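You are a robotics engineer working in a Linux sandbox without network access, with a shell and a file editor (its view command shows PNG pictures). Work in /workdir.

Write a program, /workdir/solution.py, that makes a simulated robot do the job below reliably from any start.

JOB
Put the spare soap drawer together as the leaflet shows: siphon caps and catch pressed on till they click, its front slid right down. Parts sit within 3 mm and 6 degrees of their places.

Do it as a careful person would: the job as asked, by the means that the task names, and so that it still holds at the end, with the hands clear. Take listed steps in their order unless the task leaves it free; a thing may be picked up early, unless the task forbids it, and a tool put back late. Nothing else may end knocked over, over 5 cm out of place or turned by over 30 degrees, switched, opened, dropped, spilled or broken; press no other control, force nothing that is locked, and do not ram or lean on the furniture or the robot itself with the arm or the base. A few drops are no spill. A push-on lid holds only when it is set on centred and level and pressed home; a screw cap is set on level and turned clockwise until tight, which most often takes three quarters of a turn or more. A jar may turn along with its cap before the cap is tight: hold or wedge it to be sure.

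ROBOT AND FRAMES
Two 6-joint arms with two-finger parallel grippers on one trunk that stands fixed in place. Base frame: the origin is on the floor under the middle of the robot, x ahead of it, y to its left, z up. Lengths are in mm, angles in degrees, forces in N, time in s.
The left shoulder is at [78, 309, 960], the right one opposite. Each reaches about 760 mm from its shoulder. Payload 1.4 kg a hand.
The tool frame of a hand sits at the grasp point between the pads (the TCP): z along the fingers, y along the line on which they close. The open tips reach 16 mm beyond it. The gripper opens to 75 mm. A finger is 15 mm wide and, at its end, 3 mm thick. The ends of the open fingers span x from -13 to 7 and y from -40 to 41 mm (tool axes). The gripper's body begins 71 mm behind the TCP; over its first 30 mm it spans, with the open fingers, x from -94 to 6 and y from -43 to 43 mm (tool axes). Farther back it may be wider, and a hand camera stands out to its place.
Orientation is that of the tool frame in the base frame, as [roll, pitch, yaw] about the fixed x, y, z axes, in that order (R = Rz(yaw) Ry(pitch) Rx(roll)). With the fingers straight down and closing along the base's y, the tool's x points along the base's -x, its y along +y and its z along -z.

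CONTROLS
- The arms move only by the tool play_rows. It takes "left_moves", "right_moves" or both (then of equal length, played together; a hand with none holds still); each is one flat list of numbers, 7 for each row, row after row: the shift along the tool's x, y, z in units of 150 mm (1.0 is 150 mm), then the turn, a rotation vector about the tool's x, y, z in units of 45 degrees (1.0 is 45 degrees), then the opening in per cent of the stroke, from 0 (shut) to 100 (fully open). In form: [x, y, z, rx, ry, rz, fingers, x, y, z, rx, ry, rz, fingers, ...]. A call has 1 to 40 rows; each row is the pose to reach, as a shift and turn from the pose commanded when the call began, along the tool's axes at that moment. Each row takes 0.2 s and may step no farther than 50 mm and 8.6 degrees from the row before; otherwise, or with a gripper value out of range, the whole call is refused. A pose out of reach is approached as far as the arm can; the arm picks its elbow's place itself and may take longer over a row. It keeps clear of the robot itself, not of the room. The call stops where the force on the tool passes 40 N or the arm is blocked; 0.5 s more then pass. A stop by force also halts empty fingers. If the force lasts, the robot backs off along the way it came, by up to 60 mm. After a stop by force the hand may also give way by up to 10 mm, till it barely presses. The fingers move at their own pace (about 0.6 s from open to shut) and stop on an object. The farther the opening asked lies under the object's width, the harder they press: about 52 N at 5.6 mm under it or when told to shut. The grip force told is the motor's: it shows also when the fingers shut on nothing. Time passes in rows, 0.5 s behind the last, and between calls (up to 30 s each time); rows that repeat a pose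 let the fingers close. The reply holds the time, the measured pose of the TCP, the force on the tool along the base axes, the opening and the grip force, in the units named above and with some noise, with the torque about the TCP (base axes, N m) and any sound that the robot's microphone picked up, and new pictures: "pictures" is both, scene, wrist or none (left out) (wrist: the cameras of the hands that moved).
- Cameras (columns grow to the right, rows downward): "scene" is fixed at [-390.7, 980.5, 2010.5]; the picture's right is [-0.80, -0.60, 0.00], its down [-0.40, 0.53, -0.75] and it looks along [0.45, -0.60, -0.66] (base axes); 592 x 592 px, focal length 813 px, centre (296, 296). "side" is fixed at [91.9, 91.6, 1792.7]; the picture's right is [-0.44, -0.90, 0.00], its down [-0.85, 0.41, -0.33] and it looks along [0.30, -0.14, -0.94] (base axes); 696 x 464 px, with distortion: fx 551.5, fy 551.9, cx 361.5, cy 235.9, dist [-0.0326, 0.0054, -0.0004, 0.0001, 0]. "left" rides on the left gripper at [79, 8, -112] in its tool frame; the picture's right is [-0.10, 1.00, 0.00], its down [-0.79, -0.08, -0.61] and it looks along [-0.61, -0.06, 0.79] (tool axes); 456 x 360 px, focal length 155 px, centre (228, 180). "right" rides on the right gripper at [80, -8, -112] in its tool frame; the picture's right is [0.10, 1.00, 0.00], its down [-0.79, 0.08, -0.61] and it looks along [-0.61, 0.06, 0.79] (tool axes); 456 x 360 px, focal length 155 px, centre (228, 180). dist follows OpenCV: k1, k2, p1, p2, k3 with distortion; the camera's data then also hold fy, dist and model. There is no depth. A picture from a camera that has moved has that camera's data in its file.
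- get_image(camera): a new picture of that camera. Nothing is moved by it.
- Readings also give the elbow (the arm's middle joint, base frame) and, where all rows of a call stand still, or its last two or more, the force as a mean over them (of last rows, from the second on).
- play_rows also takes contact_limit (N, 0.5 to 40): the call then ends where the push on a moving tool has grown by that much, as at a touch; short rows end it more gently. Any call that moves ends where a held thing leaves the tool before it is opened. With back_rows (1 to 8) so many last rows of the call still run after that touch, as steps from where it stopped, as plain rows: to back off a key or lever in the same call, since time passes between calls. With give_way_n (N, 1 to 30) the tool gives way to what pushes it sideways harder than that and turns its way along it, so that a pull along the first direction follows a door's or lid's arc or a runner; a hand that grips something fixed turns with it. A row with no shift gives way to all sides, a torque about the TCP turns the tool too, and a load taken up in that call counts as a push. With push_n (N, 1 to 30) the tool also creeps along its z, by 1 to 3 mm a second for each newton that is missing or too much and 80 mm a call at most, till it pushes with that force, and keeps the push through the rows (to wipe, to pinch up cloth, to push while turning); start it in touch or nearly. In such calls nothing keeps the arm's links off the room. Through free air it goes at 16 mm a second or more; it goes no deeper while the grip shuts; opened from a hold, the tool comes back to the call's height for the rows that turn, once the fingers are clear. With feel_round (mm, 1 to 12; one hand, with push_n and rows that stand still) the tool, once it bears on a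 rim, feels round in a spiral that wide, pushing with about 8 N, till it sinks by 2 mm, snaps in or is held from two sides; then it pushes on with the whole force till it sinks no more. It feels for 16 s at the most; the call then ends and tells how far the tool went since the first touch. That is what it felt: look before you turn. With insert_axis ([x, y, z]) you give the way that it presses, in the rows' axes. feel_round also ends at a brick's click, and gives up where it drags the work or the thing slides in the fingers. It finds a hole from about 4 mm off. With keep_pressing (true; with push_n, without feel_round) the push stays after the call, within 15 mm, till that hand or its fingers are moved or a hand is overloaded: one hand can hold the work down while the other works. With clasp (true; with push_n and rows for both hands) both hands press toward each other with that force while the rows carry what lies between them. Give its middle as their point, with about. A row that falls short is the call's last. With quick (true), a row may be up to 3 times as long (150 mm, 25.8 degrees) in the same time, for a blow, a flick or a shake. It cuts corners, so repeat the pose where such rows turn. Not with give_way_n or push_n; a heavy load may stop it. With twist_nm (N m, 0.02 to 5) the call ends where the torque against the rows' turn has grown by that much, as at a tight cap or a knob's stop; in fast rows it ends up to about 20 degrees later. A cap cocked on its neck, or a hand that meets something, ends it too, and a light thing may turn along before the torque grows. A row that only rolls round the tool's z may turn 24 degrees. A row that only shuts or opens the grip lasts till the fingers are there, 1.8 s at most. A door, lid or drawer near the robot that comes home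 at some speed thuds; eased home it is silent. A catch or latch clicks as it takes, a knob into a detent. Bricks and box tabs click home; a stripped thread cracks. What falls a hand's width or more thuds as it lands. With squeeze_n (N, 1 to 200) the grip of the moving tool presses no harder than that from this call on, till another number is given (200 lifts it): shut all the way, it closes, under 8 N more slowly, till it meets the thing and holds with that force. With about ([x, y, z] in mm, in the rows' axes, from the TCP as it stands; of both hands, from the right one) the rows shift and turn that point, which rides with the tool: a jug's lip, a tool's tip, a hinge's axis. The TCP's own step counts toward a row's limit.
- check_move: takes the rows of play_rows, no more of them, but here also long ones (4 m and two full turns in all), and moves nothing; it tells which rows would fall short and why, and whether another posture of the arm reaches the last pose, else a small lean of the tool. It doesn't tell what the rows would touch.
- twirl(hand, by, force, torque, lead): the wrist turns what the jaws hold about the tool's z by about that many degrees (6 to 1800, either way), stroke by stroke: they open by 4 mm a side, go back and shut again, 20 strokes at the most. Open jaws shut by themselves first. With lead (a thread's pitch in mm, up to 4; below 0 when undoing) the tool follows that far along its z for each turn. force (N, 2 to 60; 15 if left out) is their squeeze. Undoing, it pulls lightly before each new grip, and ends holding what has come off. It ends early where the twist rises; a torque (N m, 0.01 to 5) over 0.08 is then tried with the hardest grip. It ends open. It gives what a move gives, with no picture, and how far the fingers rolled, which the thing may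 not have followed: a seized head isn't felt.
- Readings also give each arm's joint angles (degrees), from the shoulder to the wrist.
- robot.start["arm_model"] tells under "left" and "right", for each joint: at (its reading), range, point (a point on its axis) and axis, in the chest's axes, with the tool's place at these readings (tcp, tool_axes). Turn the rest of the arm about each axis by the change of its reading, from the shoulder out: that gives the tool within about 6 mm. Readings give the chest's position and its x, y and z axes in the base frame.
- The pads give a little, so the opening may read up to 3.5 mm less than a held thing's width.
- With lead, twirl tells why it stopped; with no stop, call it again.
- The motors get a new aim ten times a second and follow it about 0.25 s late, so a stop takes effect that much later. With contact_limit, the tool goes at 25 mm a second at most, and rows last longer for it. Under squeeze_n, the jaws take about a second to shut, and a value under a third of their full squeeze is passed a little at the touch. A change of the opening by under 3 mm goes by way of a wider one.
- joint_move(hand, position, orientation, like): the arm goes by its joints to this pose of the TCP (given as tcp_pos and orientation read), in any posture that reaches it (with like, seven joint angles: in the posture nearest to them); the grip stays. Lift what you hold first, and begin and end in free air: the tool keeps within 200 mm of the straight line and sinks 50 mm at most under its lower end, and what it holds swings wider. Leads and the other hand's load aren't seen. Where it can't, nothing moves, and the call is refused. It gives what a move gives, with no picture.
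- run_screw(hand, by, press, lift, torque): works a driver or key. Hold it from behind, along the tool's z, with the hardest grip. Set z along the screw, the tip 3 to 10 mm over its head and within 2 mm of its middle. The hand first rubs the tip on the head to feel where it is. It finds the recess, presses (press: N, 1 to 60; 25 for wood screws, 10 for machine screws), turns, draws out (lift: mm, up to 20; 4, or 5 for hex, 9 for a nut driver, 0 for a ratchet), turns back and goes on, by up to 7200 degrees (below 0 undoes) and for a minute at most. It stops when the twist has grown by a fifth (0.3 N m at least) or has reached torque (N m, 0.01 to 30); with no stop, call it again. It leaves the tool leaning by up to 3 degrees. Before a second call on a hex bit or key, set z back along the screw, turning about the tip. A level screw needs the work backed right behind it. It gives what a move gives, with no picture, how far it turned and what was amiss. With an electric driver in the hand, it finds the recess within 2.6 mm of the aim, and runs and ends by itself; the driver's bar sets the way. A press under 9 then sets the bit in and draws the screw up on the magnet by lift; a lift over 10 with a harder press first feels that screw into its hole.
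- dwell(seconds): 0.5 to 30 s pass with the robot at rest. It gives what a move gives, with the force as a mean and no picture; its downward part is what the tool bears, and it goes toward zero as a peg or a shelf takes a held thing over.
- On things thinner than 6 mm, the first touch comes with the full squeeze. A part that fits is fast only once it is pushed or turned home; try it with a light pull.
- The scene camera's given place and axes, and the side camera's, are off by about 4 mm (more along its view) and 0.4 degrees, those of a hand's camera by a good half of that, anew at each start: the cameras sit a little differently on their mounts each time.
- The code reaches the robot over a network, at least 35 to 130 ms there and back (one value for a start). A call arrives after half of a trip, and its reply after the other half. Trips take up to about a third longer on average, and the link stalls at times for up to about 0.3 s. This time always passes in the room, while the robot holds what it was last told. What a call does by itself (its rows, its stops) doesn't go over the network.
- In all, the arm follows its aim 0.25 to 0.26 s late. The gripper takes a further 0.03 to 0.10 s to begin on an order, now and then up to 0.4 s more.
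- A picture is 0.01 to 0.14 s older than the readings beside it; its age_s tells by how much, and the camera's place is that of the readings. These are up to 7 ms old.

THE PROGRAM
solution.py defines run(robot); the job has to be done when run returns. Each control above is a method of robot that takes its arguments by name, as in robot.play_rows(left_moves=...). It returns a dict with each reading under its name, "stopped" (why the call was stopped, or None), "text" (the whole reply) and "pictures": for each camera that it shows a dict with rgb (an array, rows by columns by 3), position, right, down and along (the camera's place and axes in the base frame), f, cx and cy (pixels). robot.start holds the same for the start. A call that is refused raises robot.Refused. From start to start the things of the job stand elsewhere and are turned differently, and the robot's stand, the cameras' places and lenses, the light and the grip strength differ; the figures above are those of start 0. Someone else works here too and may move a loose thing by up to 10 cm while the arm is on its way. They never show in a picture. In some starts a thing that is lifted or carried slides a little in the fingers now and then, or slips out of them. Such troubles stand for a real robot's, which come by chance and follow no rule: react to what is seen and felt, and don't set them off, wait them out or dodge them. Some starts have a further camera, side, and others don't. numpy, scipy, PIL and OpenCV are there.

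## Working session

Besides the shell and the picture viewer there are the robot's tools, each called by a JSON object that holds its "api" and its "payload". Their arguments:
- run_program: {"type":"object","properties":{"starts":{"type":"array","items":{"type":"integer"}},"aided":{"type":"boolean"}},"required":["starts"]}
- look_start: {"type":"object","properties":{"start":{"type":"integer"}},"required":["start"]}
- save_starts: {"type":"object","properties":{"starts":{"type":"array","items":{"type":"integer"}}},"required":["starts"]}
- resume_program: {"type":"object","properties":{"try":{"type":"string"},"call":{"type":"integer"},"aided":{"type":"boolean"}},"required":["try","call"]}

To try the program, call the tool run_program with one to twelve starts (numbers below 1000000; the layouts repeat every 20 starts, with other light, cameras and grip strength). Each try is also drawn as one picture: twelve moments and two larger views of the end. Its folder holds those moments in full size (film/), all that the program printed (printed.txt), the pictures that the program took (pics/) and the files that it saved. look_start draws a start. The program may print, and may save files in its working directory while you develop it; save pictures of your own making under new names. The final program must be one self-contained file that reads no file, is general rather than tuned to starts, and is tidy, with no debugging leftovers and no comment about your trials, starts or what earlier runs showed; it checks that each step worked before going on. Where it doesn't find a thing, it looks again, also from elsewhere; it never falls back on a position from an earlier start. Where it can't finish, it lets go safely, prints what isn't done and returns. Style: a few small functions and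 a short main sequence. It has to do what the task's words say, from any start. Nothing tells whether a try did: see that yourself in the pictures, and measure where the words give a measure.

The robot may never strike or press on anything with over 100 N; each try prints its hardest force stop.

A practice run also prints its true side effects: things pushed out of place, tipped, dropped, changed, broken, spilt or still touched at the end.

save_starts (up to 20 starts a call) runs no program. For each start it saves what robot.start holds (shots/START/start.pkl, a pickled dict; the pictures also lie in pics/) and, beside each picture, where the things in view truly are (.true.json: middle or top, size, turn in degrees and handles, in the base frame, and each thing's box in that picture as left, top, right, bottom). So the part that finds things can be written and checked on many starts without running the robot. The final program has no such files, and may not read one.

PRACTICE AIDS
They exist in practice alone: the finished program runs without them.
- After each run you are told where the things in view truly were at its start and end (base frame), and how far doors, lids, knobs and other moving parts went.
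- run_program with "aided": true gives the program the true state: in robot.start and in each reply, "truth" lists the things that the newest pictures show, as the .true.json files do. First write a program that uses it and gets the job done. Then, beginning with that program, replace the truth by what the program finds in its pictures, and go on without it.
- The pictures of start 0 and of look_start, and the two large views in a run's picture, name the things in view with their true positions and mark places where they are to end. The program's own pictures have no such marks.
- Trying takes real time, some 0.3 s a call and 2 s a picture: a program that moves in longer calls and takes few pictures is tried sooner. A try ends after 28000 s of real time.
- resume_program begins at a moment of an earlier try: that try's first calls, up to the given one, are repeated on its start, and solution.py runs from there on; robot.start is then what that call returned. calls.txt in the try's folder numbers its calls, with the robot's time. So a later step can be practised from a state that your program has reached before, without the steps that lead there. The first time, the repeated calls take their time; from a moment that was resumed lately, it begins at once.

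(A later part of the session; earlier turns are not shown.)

```bash
cd /workdir; ls; wc -l src/*; cat dev/mk.sh
```

```text
__pycache__
dev
pics
runs
shots
solution.py
src
src_015
src_017
src_019
src_028
src_029
src_032
src_034
src_old
start0
v
  127 src/a_geometry.py
  171 src/b_models.py
  173 src/c_vision.py
  213 src/c_zfind.py
   35 src/d_chain.py
  201 src/e_arm.py
  137 src/f_plan.py
  295 src/g_steps.py
 1352 total
#!/bin/bash
# development build; with "final" the tidy one
cd /workdir
if [ "$1" = final ]; then cat src/[a-g]_*.py | grep -v '#DEV' > solution.py
else cat src/[a-g]_*.py dev/pre.py "$@" > solution.py; fi
python -m py_compile solution.py
```

```bash
cd /workdir; cat src/a_*.py src/b_*.py
```

```text
"""Puts the spare soap drawer together.

The hand cameras match solid models of the work to their pictures. That tells where the parts are,
how a part sits in the fingers, and how far each arm truly is from where its motors read it.
Lengths are in mm, angles in degrees, poses are 4 x 4 matrices in the base frame.
"""
import functools
import itertools
from collections import namedtuple
from contextlib import suppress

import cv2
import numpy as np
from scipy.linalg import block_diag
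from scipy.ndimage import gaussian_filter1d
from scipy.spatial import ConvexHull
from scipy.spatial.distance import cdist
from scipy.spatial.transform import Rotation

inv, norm = np.linalg.inv, np.linalg.norm
rng = np.random.default_rng(0)


# ---------------------------------------------------------------- geometry

def pose(position=(0, 0, 0), turn=(0, 0, 0)):
    """Pose from a position and a rotation vector, or a stack of poses from stacks of them."""
    position, turn = np.broadcast_arrays(position, turn)
    T = np.zeros(turn.shape[:-1] + (4, 4))
    T[..., :3, :3] = Rotation.from_rotvec(np.array(turn, float), degrees=True).as_matrix()
    T[..., :3, 3], T[..., 3, 3] = position, 1
    return T


def turn_of(T):
    return Rotation.from_matrix(T[..., :3, :3]).as_rotvec(degrees=True)


def apply(T, points):
    return np.asarray(points, float) @ T[:3, :3].T + T[:3, 3]


def raised(T, height):
    return pose((0, 0, height)) @ T


def upright(T):
    """T with z straight up and its y still pointing the same way on the level."""
    return pose(T[:3, 3], (0, 0, np.degrees(np.arctan2(-T[0, 1], T[1, 1]))))


def nudged(T, step):
    """T shifted by step[:3] and turned about its own origin by step[3:], in outer axes."""
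    return pose(T[:3, 3] + step[:3], step[3:]) @ pose(-T[:3, 3]) @ T


def change(T0, T1):
    """The step that nudges T0 into T1."""
    return np.concatenate([(T1 - T0)[..., :3, 3], turn_of(T1 @ inv(T0))], -1)


def nudge_of(T, point):
    """Matrix that turns a small move of T in its own axes into a nudge of a point that rides with it."""
    M = block_diag(T[:3, :3], T[:3, :3])
    M[:3, 3:] = np.radians(np.cross(T[:3, :3].T, point - T[:3, 3]).T)
    return M


def doubt(*spreads):
    """Covariance from standard deviations."""
    return np.diag(np.square(spreads, dtype=float))


class Solid:
    """Convex piece of a model. The sides of a rounded one count as one face; upward faces look brighter by lit."""

    def __init__(self, corners, colour, rounded=False, lit=0):
        self.corners, self.colour, self.lit = np.array(corners, float), np.array(colour), lit
        hull = ConvexHull(self.corners)
        self.planes, face = np.unique(hull.equations.round(4) + 0.0, axis=0, return_inverse=True)
        self.faces = np.array([hash((rounded and abs(p[2]) < 0.9) or tuple(p)) ^ hash(colour) for p in self.planes])
        self.faces[rounded & (abs(self.planes[:, 2]) < 0.9)] ^= hash(tuple(self.corners.flat))
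        self.edges = np.array([[*np.delete(hull.simplices[i], k), face[i], face[j]]
                               for i, others in enumerate(hull.neighbors)
                               for k, j in enumerate(others) if face[i] < face[j]])


def box(xs, ys, zs, colour, lit=0):
    return Solid(list(itertools.product(xs, ys, zs)), colour, lit=lit)


def rod(x, y, radius, zs, colour, bevel=0):
    rings = (radius, zs[0]), (radius, zs[1] - bevel), (radius - bevel, zs[1])
    return Solid([(x + r * np.cos(a), y + r * np.sin(a), z) for a in np.arange(16) * np.pi / 8 for r, z in rings],
                 colour, True)


def slab(half_x, half_y, radius, zs, colour):
    """Flat piece with round corners."""
    return Solid([(i * (half_x - radius * (1 - np.cos(a))), j * (half_y - radius * (1 - np.sin(a))), z)
                  for i in (-1, 1) for j in (-1, 1) for a in np.linspace(0, np.pi / 2, 5) for z in zs], colour, True)


class Body:
    """Solids that move as one, with their pose T (None while it is unknown)."""

    def __init__(self, solids, T=None):
        self.solids, self.T = solids, T
        self.corners = np.concatenate([solid.corners for solid in solids])
        self.planes = np.concatenate([solid.planes for solid in solids])
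        self.first_planes = np.cumsum([0] + [len(solid.planes) for solid in solids[:-1]])

    def clearance(self, points):
        """How far each point is from the body at least; below 0 inside."""
        planes = self.planes @ inv(self.T)
        return np.maximum.reduceat(planes[:, :3] @ points.T + planes[:, 3:], self.first_planes).min(0)

    def apart(self, T0, T1):
        """How far two poses of the body differ at its worst corner. A turn that looks the same counts as none."""
        return cdist(apply(T0, self.corners), apply(T1, self.corners)).min(0).max()


def wire(solids, spacing):
    """Points along the edges of solids."""
    ends = np.concatenate([solid.corners[solid.edges[:, :2]] for solid in solids])
    points = np.concatenate([np.linspace(a, b, int(norm(b - a) / spacing) + 2) for a, b in ends])
    return np.unique(points.round(1), axis=0)


# ---------------------------------------------------------------- models

WOOD, WHITE, SLATE, BLACK = (180, 160, 126), (165, 165, 157), (85, 90, 92), (40, 40, 40)
GREEN, BLUE, ORANGE, SILVER = (60, 115, 73), (52, 95, 138), (220, 150, 104), (135, 143, 147)
GREYS = [SLATE, SILVER, BLACK]
PALETTE = [WOOD, GREEN, BLUE, ORANGE] + GREYS


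def board_solids():
    """The work board with its holders. Its origin is the middle of its top."""
    holders = [box((20.4, 79.6), (y + s * 1.85, y + s * 10), (-1, 18), SLATE) for y in (200, 275) for s in (-1, 1)]
    return [slab(110, 320, 15, (-7.4, 0), SLATE)] + holders


def stand_solids():
    """The low stands of the caps and the catch, in the board's frame."""
    return [rod(x, y, radius, (-1, 9), SLATE) for x, y, radius in ((5, -200, 15.5), (70, -200, 15.5), (-70, -194.5, 4))]


def surrounding_solids():
    """The bench and the room that the leaflet may take, in the board's frame."""
    return [box((-200, 600), (-520, 520), (-50, -10), WOOD), box((178, 400), (-300, 300), (-10, 280), WHITE)]


def level_at(x, y):
    """The height of the board or the bench at a place, all in the board's frame."""
    return np.where((abs(x) < 110) & (abs(y) < 320), 0, -10)


def drawer_solids():
    """The bare drawer, its front toward -y."""
    wide, long, high = (-64.7, 64.7), (-120, 139.7), (2.7, 55.9)
    walls = [((-64.7, -62.25), long), ((62.25, 64.7), long), ((8.7, 11.35), long), (wide, (-120, -117.5)),
             (wide, (137.2, 139.7)), ((10, 64.7), (8.6, 11.25)), ((-74, 74), (-123.1, -120.3))]
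    solids = [box(xs, ys, high, WHITE, 30) for xs, ys in walls] + [box(wide, long, (2.7, 5.3), WHITE)]
    solids += [rod(36.8, 123.9, 9.15, (4, 55.6), WHITE), rod(36.8, 123.9, 3.55, (55, 64.5), WHITE)]
    for y, colour in ((60, GREEN), (-25, BLUE)):
        solids += [rod(36.7, y, 5, (4, 41.2), WHITE), rod(36.7, y, 2.45, (40, 41.25), BLACK),
                   rod(36.7, y, 11.1, (4, 7.9), colour)]
    for y, s, xs in itertools.product((-20, 100), (-1, 1), ((-63, -57), (3.5, 10))):
        funnel = [(x, y + s * a, z) for x in xs for a, z in ((2.25, 47.6), (5.5, 47.6), (3.9, 54.4), (5.2, 54.4))]
        solids += [box(xs, (y + s * 2.25, y + s * 5.5), (4, 47.6), WHITE), Solid(funnel, WHITE, lit=30)]
    return solids + [box((-38, -15), (y - 2.4, y + 2.4), (4, 5.4), SLATE) for y in (-74.8, -65.2)]


def finger_solids(width, mirror):
    """The fingers at an opening, in the tool frame."""
    solids = []
    for s in (-1, 1):
        knee_back, base_back = (11.05, 22) if s == mirror else (9.95, 22.4)
        tip = [(-5.4, 0.16, 16), (5.7, 0.16, 16), (5.7, 2.7, 16), (-5.4, 2.7, 16)]
        knee = [(-21.2, 0.1, -3.3), (0.55, 0.1, -3.3), (0.55, knee_back, -3.3), (-21.2, 2.1, -3.3)]
        base = [(-70, 5.1, -52), (8, 2.75, -52), (8, base_back, -52), (-70, 7.1, -52)]
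        solids += [Solid([(x, s * (width / 2 + y), z) for x, y, z in end + knee], BLACK) for end in (tip, base)]
    for solid in solids:
        solid.faces[:] = 1
    return solids


def palm_solids(width):
    """The gripper's body and the fingers' carriages, generously."""
    carriages = [box((-94, 10), (s * (width / 2 + 2), s * 72), (-71, -48), BLACK) for s in (-1, 1)]
    return [box((-94, 10), (-72, 72), (-200, -66), BLACK)] + carriages


PLINTH = [box((-200, 166), (-433, 433), (805, 866), BLACK)]   # the robot's own, in the base frame


@functools.cache
def hand_points(width):
    """Points on the hand and its camera in the tool frame, and the room that each one needs."""
    fingers = wire(finger_solids(width, 1), 4)
    profile = (8, -115), (8, -150), (76, -143), (110, -117), (96, -99)
    camera = Solid([(x, y, z) for x, z in profile for y in (-26, 26)], BLACK)
    body = wire([box((-94, 8), (-50, 50), (-180, -71), BLACK), camera,
                 box((-75, 8), (-width / 2 - 23, width / 2 + 23), (-71, -52), BLACK)], 10)
    points = np.r_[fingers, body]
    return points, np.interp(-points[:, 2], (-16, 60), (1.8, 6))


def cap_solids(colour):
    bell, stem = rod(0, 0, 9.65, (0.5, 37), colour), rod(0, 0, 5.9, (36, 69.2), colour, 2)
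    return [bell, rod(0, 0, 7.9, (36, 37.05), BLACK), stem]


def catch_solids():
    return [rod(0, 0, 9.1, (0, 18), ORANGE, 0.9), box((0, 31.5), (-7.6, 7.6), (14, 18), ORANGE)]


def plate_solids(colour):
    return [box((-34.4, 34.4), (-1.5, 1.5), (0, 53.7), colour), box((-15.9, 15.9), (-1.5, 1.5), (50, 74.3), colour)]


def cover_solids():
    holes = [rod(x, y, 6.7, (4, 4.85), SLATE) for x, y in ((-29.3, 0), (46, 12), (46, -12))]
    plate, tab = box((-61.8, 61.8), (-24.55, 24.55), (3, 4.8), BLUE), box((-7.3, 21.6), (-2.45, 2.45), (4, 27.8), BLUE)
    return [plate, tab] + holes


def front_solids():
    panel = Solid([(x, y, z) for a, b in ((0, 3), (0.9, 0.9), (3, 0)) for x in (a - 3.7, 12 - a)
                   for y in (a - 81.4, 81.4 - a) for z in (b, 78.8 - b)], SLATE, lit=75)
    panel.faces[:] = abs(panel.planes[:, 1]) > 0.9
    panel.faces += 7
    rails = [box((-11.4, -3), (s * 67.8, s * 80.6), (0, 60.4), SLATE, 75) for s in (-1, 1)]
    crossbar = box((-11.4, -3), (-80.6, 80.6), (55.6, 60.4), SLATE, 75)
    return [panel, *rails, crossbar, box((10, 12.05), (-45, 45), (15.5, 36.9), SLATE, 40)]


LOOSE, STANDING, FIXED = doubt(4, 4, 3, 3, 3, 3), doubt(3, 3, 0.3, 0.3, 0.3, 4), doubt(1, 0.3, 0.3, 0.3, 0.3, 0.3)


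class Grasp:
    """The tool's pose in a part's frame, how wide the part is there, and how unwelcome the hold is."""

    def __init__(self, T, width, cost):
        self.T, self.width, self.cost = T, width, cost


def grasps_for(grips, twins):
    """Tool poses, at many leans and depths, for grips given as (point, direction of closing, width, cost)."""
    return [Grasp(pose(point, (0, 0, yaw - 90 + flip)) @ pose(turn=(0, pitch, 0)) @ pose((4.2 - 0.3 * z, 0, -z)),
                  width, cost + z / 5)
            for point, yaw, width, cost in grips for flip in (0, 180)[:1 + (twins % 2)]
            for pitch in range(0, 360, 8) for z in (4, 8, 12)]


class Part(Body):
    """A loose part, its origin in the middle of its foot.

    seat: its place in the drawer's frame; stroke: from how far above that it slides in;
    grips, rescues: where it is held, and where else once it has fallen; twins: in how many turns it looks the same;
    push: the force that sends it home; leeway: how far over its seat it has passed all that it could catch on,
    or None if a click tells that; holder: its slot in the board's frame; stands: whether it can do without one."""

    def __init__(self, name, solids, colour, seat, stroke, grips,
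                 rescues=(), twins=1, push=10, leeway=None, holder=None, stands=True):
        super().__init__(solids)
        self.name, self.colour, self.seat, self.stroke = name, colour, seat, stroke
        self.push, self.leeway, self.clicks, self.holder, self.stands = push, leeway, leeway is None, holder, stands
        self.doubt, self.seated, self.failed = FIXED, False, []
        self.twins = pose(turn=np.outer(np.arange(twins) * 360 / twins, (0, 0, 1)))
        self.grasps, self.rescues = grasps_for(grips, twins), grasps_for(rescues, twins)

    @property
    def fallen(self):
        return bool(self.T[2, 2] < 0.9)

    @property
    def low(self):
        return bool(self.fallen or self.corners[:, 2].max() < 20)


def make_parts():
    """The parts in the order of the leaflet."""
    forward = 0, 0, -90
    cap = dict(stroke=35, grips=[((0, 0, 58), 90, 11.5, 0)], twins=24, push=22)
    plate = dict(stroke=51, grips=[((0, 0, 67), 90, 3, 0)], twins=2, leeway=14, stands=False)
    return [
        Part("green cap", cap_solids(GREEN), GREEN, pose((36.7, 60, 7)), holder=pose((5, -200, 0)), **cap),
        Part("blue cap", cap_solids(BLUE), BLUE, pose((36.7, -25, 7)), holder=pose((70, -200, 0)), **cap),
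        Part("cover", cover_solids(), BLUE, pose((36.75, -54.35, 46), forward), stroke=30, leeway=2,
             grips=[((7.1, 0, 20), 90, 4.9, 0), ((7.1, 0, 20), 0, 29.3, 1)]),
        Part("comb", plate_solids(BLACK), BLACK, pose((-26.8, 100, 4.2)), holder=pose((50, 275, 0)), **plate),
        Part("flap", plate_solids(SLATE), SLATE, pose((-26.8, -20, 4.2)), holder=pose((50, 200, 0)), **plate),
        Part("catch", catch_solids(), ORANGE, pose((36.8, 123.9, 55.6), forward), stroke=9, push=15,
             grips=[((0, 0, 14.5), 90, 18.2, 0), ((11.2, 0, 14.5), 0, 40.6, 7)]),
        Part("front", front_solids(), SILVER, pose((0, -128.3, 0.9), forward), stroke=55.5, push=13, leeway=12,
             grips=[((4.15, 0, 71), 0, 15.8, 0)], rescues=[((-13.2, y, 36), 90, 12.8, 8) for y in (-74.2, 74.2)])]
```

```bash
cd /workdir; cat src/c_vision.py src/c_zfind.py src/d_*.py
```

```text
# ---------------------------------------------------------------- seeing

class View:
    """One picture, with its camera's pose T and the bodies that are expected in it; riders move with it."""

    def __init__(self, picture, T, scene, riders=()):
        self.rgb, self.scene, self.riders, self._T, self.doubt = picture["rgb"], scene, riders, T, None
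        self.f, self.centre = picture["f"], np.array([picture["cx"], picture["cy"]])
        self.size = np.array(self.rgb.shape[1::-1])
        self.smooth = cv2.GaussianBlur(self.rgb.astype(np.float32), (0, 0), 0.6)
        self.slopes = [cv2.Scharr(self.smooth, -1, *d, scale=1 / 32) for d in ((1, 0), (0, 1))]
        sharp, soft = (np.hypot(*[cv2.GaussianBlur(s[..., 1], (0, 0), k) for s in self.slopes]) for k in (0.1, 1))
        crest = (soft > 8) & (soft >= cv2.dilate(soft, np.ones((3, 3))))
        self.blur = np.clip(np.percentile(sharp[crest] / soft[crest], 30) ** 2 - 1, 0.3, 1.6) ** -0.5

    @property
    def T(self):
        return self._T

    @T.setter
    def T(self, T):
        for body in self.riders:
            body.T = T @ inv(self._T) @ body.T
        self._T = T

    def project(self, points):
        local = apply(inv(self.T), points)
        return local[..., :2] / np.maximum(local[..., 2:], 1) * self.f + self.centre

    def rays(self, pixels):
        return np.c_[(pixels - self.centre) / self.f, np.ones(len(pixels))]

    def cast(self, pixels, scene):
        """Face label, inverse depth and colour of what each pixel should show."""
        rays, (u, v) = self.rays(pixels).T, pixels.T.copy()
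        label, near, colour = np.zeros(len(u), int), np.zeros(len(u)), np.tile(WOOD, (len(u), 1))
        for index, body in enumerate((body for body in scene if body.T is not None), 1):
            eye = inv(body.T) @ self.T
            starts = np.cumsum([0] + [len(solid.corners) for solid in body.solids[:-1]])
            outline = self.project(apply(body.T, body.corners))
            bounds = zip(np.minimum.reduceat(outline, starts), np.maximum.reduceat(outline, starts))
            for solid, ((u0, v0), (u1, v1)) in zip(body.solids, bounds):
                inside = np.flatnonzero((u > u0) & (u < u1) & (v > v0) & (v < v1))
                planes = solid.planes @ eye
                front = planes[:, 3] > 0
                if len(inside) and front.any():
                    depth = -(planes[:, :3] / (planes[:, 3:] + 1e-9)) @ rays[:, inside]
                    entry = depth[front].min(0)
                    hit = entry > np.maximum(depth[~front].max(0), near[inside])
                    face, inside = np.flatnonzero(front)[depth[front][:, hit].argmin(0)], inside[hit]
                    label[inside], near[inside] = solid.faces[face] ^ (64 * index), entry[hit]
                    colour[inside] = solid.colour + solid.lit * (solid.planes[face, :3] @ body.T[2, :3, None] > 0.3)
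        return label, near, colour

    def edge_points(self, body, spacing):
        """Points on the visible edges of a body, with their normals in the picture."""
        ends, eye = [], inv(body.T) @ self.T[:, 3]
        for solid in body.solids:
            a, b, left, right = solid.edges.T
            front = solid.planes @ eye > 0
            shown = (front[left] != front[right]) | (front[left] & (solid.faces[left] != solid.faces[right]))
            ends.append(np.stack([solid.corners[a[shown]], solid.corners[b[shown]]], 1))
        ends = apply(body.T, np.concatenate(ends))
        lengths = norm(np.diff(self.project(ends), axis=1)[:, 0], axis=1)
        counts = np.clip(lengths / spacing + np.arange(len(ends)) * 0.618 % 1, 0, 150).astype(int)
        edge = np.repeat(np.arange(len(ends)), counts)
        along = (np.concatenate([np.arange(n) for n in counts]) + 0.5) / counts[edge]
        spans = ends[edge, 1] - ends[edge, 0]
        points = ends[edge, 0] + along[:, None] * spans
        pixels, depth = self.project(points), apply(inv(self.T), points)[:, 2]
        normals = (self.project(points + 1e-3 * spans) - pixels)[:, ::-1] * [1, -1]
        normals /= norm(normals, axis=1, keepdims=True) + 1e-12
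        keep = np.flatnonzero((depth > 20) & ((pixels > 5) & (pixels < self.size - 5)).all(1))
        sides = np.concatenate([pixels[keep] + s * normals[keep] for s in (-0.05, 0.05)])
        label, near = (x.reshape(2, -1) for x in self.cast(sides, self.scene)[:2])
        keep = keep[(label[0] != label[1]) & (near.min(0) * (depth[keep] - 1) < 1)]
        return points[keep], normals[keep]

    def edge_scores(self, points, normals, shifts):
        """How well the picture, shifted along each normal, shows the run of faces expected there."""
        n, pixels, across = len(points), self.project(points), np.arange(-3.375, 3.4, 0.25)
        label, _, colour = self.cast((pixels[:, None] + across[:, None] * normals[:, None]).reshape(-1, 2), self.scene)
        places = np.where(np.diff(label.reshape(n, -1)) != 0, across[1:] - 0.125, np.inf)
        nearest = np.arange(n)[:, None], np.abs(places).argsort(1)[:, :3]
        places, contrast = places[nearest], np.diff(colour.reshape(n, -1, 3), axis=1)[nearest]
        contrast = contrast - 0.8 * contrast.mean(2, keepdims=True)
        used = np.isfinite(places)
        places = np.where(used, places, 0)
        where = pixels[:, None, None] + (places[..., None] + shifts)[..., None] * normals[:, None, None] - 0.5
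        where = where.reshape(n, -1, 2).astype(np.float32)
        slope = sum(cv2.remap(s, where, None, cv2.INTER_CUBIC) * normals[:, k, None, None]
                    for k, s in enumerate(self.slopes)).reshape(n, 3, -1, 3)
        agrees = used[..., None] & ((slope * contrast[:, :, None]).sum(3) >= 0)
        slope = (slope * agrees[..., None]).reshape(n, 3, -1)
        overlap = np.exp(-0.5 * ((places[:, None] - places[..., None]) / self.blur) ** 2)
        overlap = overlap * used[:, None] * used[..., None] + 0.05 * np.eye(3)
        energy = (slope * (inv(overlap) @ slope)).reshape(n, 3, len(shifts), 3).sum((1, 3))
        return np.sqrt(energy / 3), 1 / used.sum(1).clip(1)

    def jacobian(self, points, normals, origin):
        """Pixels that each edge moves along its normal for each mm and degree of a nudge about origin."""
        local = apply(inv(self.T), points)
        pull = np.c_[normals, -(normals * local[:, :2]).sum(1) / local[:, 2]] * self.f / local[:, 2:]
        pull = pull @ self.T[:3, :3].T
        return np.c_[pull, np.radians(np.cross(points - origin, pull))]


def best_peaks(scores, shifts, expected, width):
    """Place and strength of the likeliest peak in each row of scores."""
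    middle = scores[:, 1:-1]
    peak = (middle >= scores[:, :-2]) & (middle > scores[:, 2:])
    merit = peak * middle / (middle + 8) * np.exp(-0.5 * ((shifts[1:-1] - expected[:, None]) / width) ** 2)
    row, k = np.arange(len(scores)), merit.argmax(1) + 1
    before, top, after = scores[row, k - 1], scores[row, k], scores[row, k + 1]
    fraction = np.clip(0.5 * (before - after) / np.minimum(before - 2 * top + after, -1e-6), -0.5, 0.5)
    return shifts[k] + fraction * (shifts[1] - shifts[0]), top * (merit.max(1) > 0)


def rough_step(J, scores, share, shifts, covariance):
    """Draws ever narrower clouds of steps and gives the one that puts most edges on edges."""
    merit = (scores ** 2 / (scores ** 2 + 100) * share[:, None]).astype(np.float32)
    root, rows = np.linalg.cholesky(covariance), np.arange(len(J)) * len(shifts)
    best = rng.normal(size=(60, len(root)))
    for width in np.geomspace(max(shifts[-1] / 6, 0.8), 0.5, 6):
        table = gaussian_filter1d(merit, 2 * width, axis=1, mode="constant")
        table[:, [0, -1]] = table.mean(1, keepdims=True)
        spread = np.linalg.cholesky(np.cov(best.T) + 1e-6 * np.eye(len(root)))
        draws = best[rng.integers(len(best), size=1200)] + 0.7 * rng.normal(size=(1200, len(root))) @ spread.T
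        index = np.clip(2 * (draws @ (J @ root).T - shifts[0]) + 0.5, 0, len(shifts) - 1).astype(int)
        total = table.ravel()[rows + index].sum(1) - 0.3 * (draws ** 2).sum(1)
        best = draws[np.argsort(-total)[:60]]
    return root @ best[0]


Fit = namedtuple("Fit", "shares merits covariance")


def fit(views, bodies, doubts, spacing=1.5):
    """Moves the view or bodies named in doubts till the edges of the bodies lie on those in the pictures.

    Gives for each body the share of its edges that do and by how many points that beats half, and the doubt left."""
    starts, covariance = {mover: mover.T for mover in doubts}, block_diag(*doubts.values())
    prior, narrowing = inv(covariance), 1
    for _ in range(6):
        edges = [(view, body, *view.edge_points(body, spacing)) for view in views for body in bodies]
        edges = [edge for edge in edges if len(edge[2])]
        if sum(len(points) for _, _, points, _ in edges) < 10:
            return Fit(np.zeros(len(bodies)), np.full(len(bodies), -np.inf), covariance)
        J = np.block([[view.jacobian(points, normals, mover.T[:3, 3]) * ((mover is body) - (mover is view))
                       for mover in doubts] for view, body, points, normals in edges])
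        reach = np.clip(np.ceil(3 * narrowing * np.percentile(((J @ covariance) * J).sum(1), 80) ** 0.5), 3, 30)
        shifts = np.arange(-reach, reach + 0.1, 0.5)
        scores, share = map(np.concatenate, zip(*[view.edge_scores(*edge, shifts) for view, _, *edge in edges]))
        back = np.concatenate([change(mover.T, start) for mover, start in starts.items()])
        step = rough_step(J, scores, share, shifts, covariance * narrowing ** 2) if reach > 3 else 0 * back
        for width in np.geomspace(1.5, 0.7, 5):
            found, strength = best_peaks(scores, shifts, J @ step, width)
            miss = (found - J @ step) / width
            weight = share * strength ** 2 / (strength ** 2 + 9) / (1 + (miss / 0.6) ** 2) ** 2 / width ** 2
            left = inv((J.T * weight) @ J + prior)
            step = left @ (J.T @ (weight * found) + prior @ back)
        for mover, part in zip(doubts, step.reshape(-1, 6)):
            mover.T = nudged(mover.T, part)
        moved = np.percentile(abs(J @ step), 90)
        if moved < 0.6:
            break
        narrowing *= min(0.5, moved / reach)
    owner = np.concatenate([[bodies.index(body)] * len(points) for _, body, points, _ in edges])
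    matched = (abs(found - J @ step) < 0.7) & (strength > 1.5)
    hits, counts = (np.bincount(owner, weights, len(bodies)) for weights in (matched, None))
    return Fit(hits / (counts + 5), hits - counts / 2, left)


# ---------------------------------------------------------------- finding

def tone(rgb):
    """Two measures of hue and one of brightness, each in units of its usual scatter."""
    return np.log(np.float32(rgb) + 4) @ np.float32([[12, 0, 0], [-12, -12, 4], [0, 12, 0]])


def likeness(tones, *colours):
    """From 0 to 1: how surely each tone is one of these colours rather than another of the palette."""
    distance = np.stack([((tones - shade) ** 2).sum(-1) for shade in tone(PALETTE)])
    weight = np.exp(0.5 * (distance.min(0) - distance))
    return weight[[PALETTE.index(colour) for colour in colours]].sum(0) / weight.sum(0)


@functools.lru_cache(3)
def balanced_tones(view):
    """The tones of a picture with its colour cast taken out, by the wood of the bench."""
    tones = tone(view.smooth)
    wood = np.r_[tones[likeness(tones, WOOD) > 0.5], [tone(WOOD)]]
    return tones - np.median(wood, 0) + tone(WOOD)


def stands_out(views, part):
    """The share of the part's visible surface that looks more like it than like what would be seen behind it."""
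    votes = [np.ones(10)]
    for view in views:
        pixels = np.mgrid[0:view.size[0]:2, 0:view.size[1]:2].T.reshape(-1, 2)
        pixels = pixels[view.cast(pixels + 0.5, [part])[1] > 0]
        own, behind = (tone(view.cast(pixels + 0.5, scene)[2]) for scene in
                       (view.scene, [body for body in view.scene if body is not part]))
        seen, way = balanced_tones(view)[pixels[:, 1], pixels[:, 0]] - behind, own - behind
        votes.append(((seen * way).sum(1) > 0.3 * (way * way).sum(1))[norm(way, axis=1) > 2])
    return np.concatenate(votes).mean()


class Clues:
    """How much each pixel of a view speaks for a thing of this colour; what the scene explains says nothing."""

    def __init__(self, view, colour):
        self.view, tones = view, balanced_tones(view)
        own, possible = likeness(tones, colour), likeness(tones, *(GREYS if colour in GREYS else [colour]))
        grid = np.mgrid[1:view.size[0]:2, 1:view.size[1]:2].T
        label, _, expected = (x.reshape(*grid.shape[:2], -1) for x in view.cast(grid.reshape(-1, 2), view.scene))
        alike = (likeness(tone(expected), colour) > 0.5) | (expected == BLACK).all(2)
        outline = cv2.morphologyEx(np.float32(label % 9973), cv2.MORPH_GRADIENT, np.ones((2, 2))) > 0
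        self.shown, unknown = (1 - cv2.dilate(cv2.resize(np.float32(mask), view.size), np.ones((3, 3)))
                               for mask in (alike, outline))
        self.faces = np.array([0.3 * own + 0.4 * (possible - 1), own - 0.4]) * self.shown
        self.telling, self.possible = self.shown * unknown, possible
        slopes = np.array([norm(np.cos(angle) * view.slopes[0] + np.sin(angle) * view.slopes[1], axis=2)
                           for angle in np.arange(8) * np.pi / 8], np.float32)
        top = slopes.max(0) + 1e-3
        strength = top ** 2 / (top ** 2 + (1 + view.smooth.mean(2) / 18) ** 2)
        self.sharp = (slopes / top) ** 8 * strength * cv2.dilate(possible, np.ones((5, 5))) * self.telling
        self.lure = (self.sharp.max(0) * cv2.dilate(own + 0.05, np.ones((5, 5)))).astype(float) ** 2 + 1e-9

    def coloured(self, points):
        """The share of these points that have the colour, where nothing else explains it."""
        pixels = np.float32(self.view.project(points))[None]
        return cv2.remap(self.possible * self.shown, pixels, None, cv2.INTER_NEAREST).mean()

    def propose(self, sketch, rests):
        """Slides each resting pose along till one of its edges lies on a promising pixel."""
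        view, n = self.view, len(rests)
        row, column = np.divmod(rng.choice(self.lure.size, n, p=self.lure.ravel() / self.lure.sum()), view.size[0])
        rays = view.rays(np.c_[column, row] + 0.5) @ view.T[:3, :3].T
        points = (rests[:, :3] @ np.c_[rng.choice(sketch.points, n), np.ones(n)][..., None])[..., 0] - view.T[:3, 3]
        return pose(rays * points[:, 2:] / np.minimum(rays[:, 2:], -0.2) - points) @ rests

    def judge(self, sketch, poses, blur):
        """For each pose, how much of the colour and of the edges it explains, give or take blur pixels."""
        view, local = self.view, np.float32(inv(self.view.T) @ poses)

        def seen(image, layer, points):
            pixels = view.f * points[:, :2] / np.maximum(points[:, 2:], 20) + view.centre[:, None]
            u, v = np.clip(pixels, 0, view.size[:, None] - 1).astype(int).transpose(1, 0, 2)
            return image[layer, v, u] * (u > 0) * (v > 0) * (u < view.size[0] - 1) * (v < view.size[1] - 1)

        points, spans, left, right, spots, normals = (local[:, :3, :3] @ np.float32(vectors.T) for vectors in (
            sketch.points, sketch.spans, sketch.left, sketch.right, sketch.spots, sketch.normals))
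        points, spots = points + local[:, :3, 3:], spots + local[:, :3, 3:]
        left, right = (left * points).sum(1) < 0, (right * points).sum(1) < 0
        du, dv = (view.f * (spans - spans[:, 2:] * points / points[:, 2:]) / points[:, 2:]).transpose(1, 0, 2)[:2]
        length = np.hypot(du, dv) * ((left != right) | (left & sketch.creased))
        area = sketch.area * np.maximum(-(normals * spots).sum(1), 0) * view.f ** 2 / np.maximum(spots[:, 2], 20) ** 3
        edges = np.array([cv2.GaussianBlur(cv2.dilate(layer, np.ones((2 * blur - 1,) * 2)), (0, 0), blur / 2)
                          for layer in self.sharp]) - 0.15 * self.telling
        direction, lit = np.rint(np.arctan2(du, -dv) * 8 / np.pi) % 8, poses[:, 2, :3] @ sketch.normals.T > 0.7
        on_edges, on_faces = seen(edges, direction.astype(int), points), seen(self.faces, lit.astype(int), spots)
        return (length * on_edges + area * on_faces / 6).sum(1)


class Sketch:
    """A thin sample of the edges and faces of solids, by which thousands of poses are judged at once."""

    def __init__(self, solids, count=150):
        edges, faces = [], []
        for solid in solids:
            edges += [[*solid.corners[[a, b]], *solid.planes[[i, j], :3],
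                       [solid.faces[i] != solid.faces[j] or solid.planes[[i, j], 2].max() == 1] * 3]
                      for a, b, i, j in solid.edges]
            hull = ConvexHull(solid.corners)
            faces += [[*solid.corners[k], plane[:3]] for k, plane in zip(hull.simplices, hull.equations)]
        edges, faces = np.array(edges), np.array(faces)
        lengths = norm(edges[:, 1] - edges[:, 0], axis=1)
        areas = norm(np.cross(faces[:, 1] - faces[:, 0], faces[:, 2] - faces[:, 0]), axis=1) / 2
        edges, faces = (x[np.searchsorted(size.cumsum(), (np.arange(count) + 0.5) / count * size.sum())]
                        for x, size in ((edges, lengths), (faces, areas)))
        spans = edges[:, 1] - edges[:, 0]
        self.points = edges[:, 0] + rng.random((count, 1)) * spans
        self.spans = spans / norm(spans, axis=1, keepdims=True) * lengths.sum() / count
        self.left, self.right, self.creased = edges[:, 2], edges[:, 3], edges[:, 4, 0] > 0
        self.spots = (rng.dirichlet((1, 1, 1), count)[..., None] * faces[:, :3]).sum(1)
        self.normals, self.area = faces[:, 3], areas.sum() / count


def guesses(clues, body, rests, allowed):
    """A few distinct poses that explain the clues well. They are bred from these resting poses."""
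    sketch = Sketch(body.solids)
    scale = np.repeat([1, 40 / norm(sketch.points, axis=1).max()], 3) * [2, 2, 0.7, 0.7, 0.7, 3]

    def judge(poses, blur):
        return sum(clue.judge(sketch, poses, blur) for clue in clues) - 1e6 * ~allowed(poses[:, :3, 3])

    poses = np.concatenate([clue.propose(sketch, rests) for clue in clues])
    poses = poses[allowed(poses[:, :3, 3])]
    if len(poses) < 40:
        return []
    poses = poses[np.argsort(-judge(poses, 5))[:40]]
    for blur in (5, 5, 4, 4, 3, 3, 2, 2, 1, 1, 1):
        steps = rng.normal(size=(40, 40, 6)) * rng.random((40, 40, 1)) * scale * blur
        steps[:, 0] = 0
        brood = pose(turn=steps[..., 3:].reshape(-1, 3)).reshape(40, 40, 4, 4) @ poses[:, None]
        brood[..., :3, 3] = poses[:, None, :3, 3] + steps[..., :3]
        scores = judge(brood.reshape(-1, 4, 4), blur).reshape(40, 40)
        poses = brood[np.arange(40), scores.argmax(1)]
    distinct = []
    for T in poses[np.argsort(-scores.max(1))]:
        new = all(body.apart(T, other) > 7 for other in distinct)
        if new and max(clue.coloured(apply(T, sketch.spots)) for clue in clues) > 0.5:
            distinct.append(T)
    return distinct[:6]


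def best_fit(views, body, poses, spread=LOOSE, spacing=1.5):
    """Fits the body from each of these poses and leaves it at the best. Gives the share of its edges that fit."""
    results = [(-np.inf, 0, None)]
    for body.T in list(poses):
        (share,), (merit,), _ = fit(views, [body], {body: spread}, spacing)
        phantom = isinstance(body, Part) and stands_out(views, body) < 0.4
        results.append((-1e6, 0, body.T) if phantom or not share else (merit, share, body.T))
    _, share, body.T = max(results, key=lambda result: result[0])
    return share


def attitudes(body, way, count):
    """Random poses for a body to rest in at height 0: roughly upright (way 1), on its side (0) or upside down (-1)."""
    hull = ConvexHull(body.corners)
    sides = np.array([pose((0, 0, -plane[3]), Rotation.align_vectors([0, 0, -1], plane[:3])[0].as_rotvec(degrees=True))
                      for plane in hull.equations])
    a, b, c = body.corners[hull.simplices.T]
    areas = norm(np.cross(b - a, c - a), axis=1) * (sides[:, 2, 2].round() == way)
    return rng.choice(sides, count, p=areas / areas.sum())


def way_round(views, part):
    """Tries the part as it was found and half turned, and leaves it the way that suits the single pictures better.

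    Gives the share of its edges that fit, and how near the other way came, from 0 to 1."""
    half_turn, ways = pose((part.corners.min(0) + part.corners.max(0)) * (1, 1, 0), (0, 0, 180)), []
    for start in (part.T, part.T @ half_turn):
        share, merit, T = best_fit(views, part, [start]), 1, part.T
        for view in views * bool(share):
            part.T = T
            merit += max(0, fit([view], [part], {part: LOOSE / 9}).merits[0])
        ways.append((merit, share, T))
    (rival, _, _), (merit, share, part.T) = sorted(ways, key=lambda way: way[0])
    return share, rival / merit * (len(part.twins) == 1)


def find(views, part, scene, attempt):
    """Looks for a part near the cameras: standing and, if it may have fallen, lying. Its pose is None on failure."""
    board, middle, n = scene.board.T, np.mean([view.T[:2, 3] for view in views], 0) + (60, 0), 5000

    def allowed(places):
        on_bench = (abs(places - board[:3, 3] - (-25, 0, 30)) < (205, 500, 50)).all(1)
        return on_bench & (norm(places[:, :2] - middle, axis=1) < 320)

    clues, poses = [Clues(view, part.colour) for view in views], scene.slots(part) * bool(part.failed)
    for rests in [np.eye(4)] + [attitudes(part, way, n) for way in (1, 0, -1) if attempt or part.failed]:
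        levels, yaws = board[2, 3] + rng.choice([-10, 0, 0], n), rng.uniform(0, 360, n)
        poses += guesses(clues, part, pose(np.outer(levels, (0, 0, 1)), np.outer(yaws, (0, 0, 1))) @ rests, allowed)
    share, unsure = way_round(views, part) if best_fit(views, part, poses) else (0, 1)
    if share > 0.5 and unsure < 0.8 + 0.1 * attempt:
        come_to_rest(views, part, scene, share)
    else:
        part.T = None
    debug("find", None, views[-1], part=part, share=share, n=len(poses), unsure=unsure)  #DEV


def come_to_rest(views, part, scene, share):
    """Takes a part to sit in a slot or to stand level if that fits about as well as the pose that was found."""
    found, (seat, *holders) = part.T, scene.slots(part)
    x, y, _ = found[:3, 3] - scene.board.T[:3, 3]
    level = raised(upright(found), scene.board.T[2, 3] + level_at(x, y) - found[2, 3])
    part.seated = not part.clicks and part.apart(found, seat) < 3
    places = [(seat, FIXED, 4, 0.15), *((holder, FIXED, 10, 0.4) for holder in holders), (level, STANDING, 12, 0.15)]
    for place, part.doubt, within, loss in places:
        if part.apart(found, place) < within and best_fit(views, part, [place], 4 * part.doubt) > share - loss:
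            return
    part.T, part.doubt = found, LOOSE


# ---------------------------------------------------------------- arms

class Chain:
    """The kinematics of one arm. It takes single postures and poses as well as stacks of them."""

    def __init__(self, model, chest):
        turning = np.any(model["axis"], axis=1)
        self.at, self.range, self.axes = (np.array(model[key])[turning] for key in ("at", "range", "axis"))
        self.points = np.array(model["point"])[turning] + chest
        self.tool = pose(np.add(model["tcp"], chest), turn_of(np.transpose(model["tool_axes"])))

    def forward(self, joints, point=(0, 0, 0)):
        """The tool's pose, and the nudge that a degree of each joint gives to a point of the tool."""
        T, axes, pivots = np.eye(4), [], []
        for angle, pivot, axis in zip((joints - self.at).T, self.points, self.axes):
            T = T @ pose(pivot, np.multiply.outer(angle, axis)) @ pose(-pivot)
            axes.append(T[..., :3, :3] @ axis)
            pivots.append(T[..., :3, :] @ [*pivot, 1])
        T = T @ self.tool
        shifts = np.radians(np.cross(axes, T[..., :3, :] @ [*point, 1] - pivots))
        return T, np.moveaxis(np.concatenate([shifts, axes], -1), 0, -1)

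    def inverse(self, goal):
        """Joint angles that give the tool this pose; nan where there are none."""
        joints = np.tile([0, 30, 100, 40, 90, 0.0], goal.shape[:-2] + (1,))
        for _ in range(14):
            T, J = self.forward(joints)
            step = np.linalg.solve(J + 1e-9 * np.eye(6), change(T, goal)[..., None])[..., 0]
            size = abs(step[..., :5]).max(-1, keepdims=True)
            joints = (joints + step / np.maximum(1, size / 30) + 180) % 360 - 180
            if size.max() < 0.01:
                break
        return np.where(size < 0.1, joints, np.nan)
```

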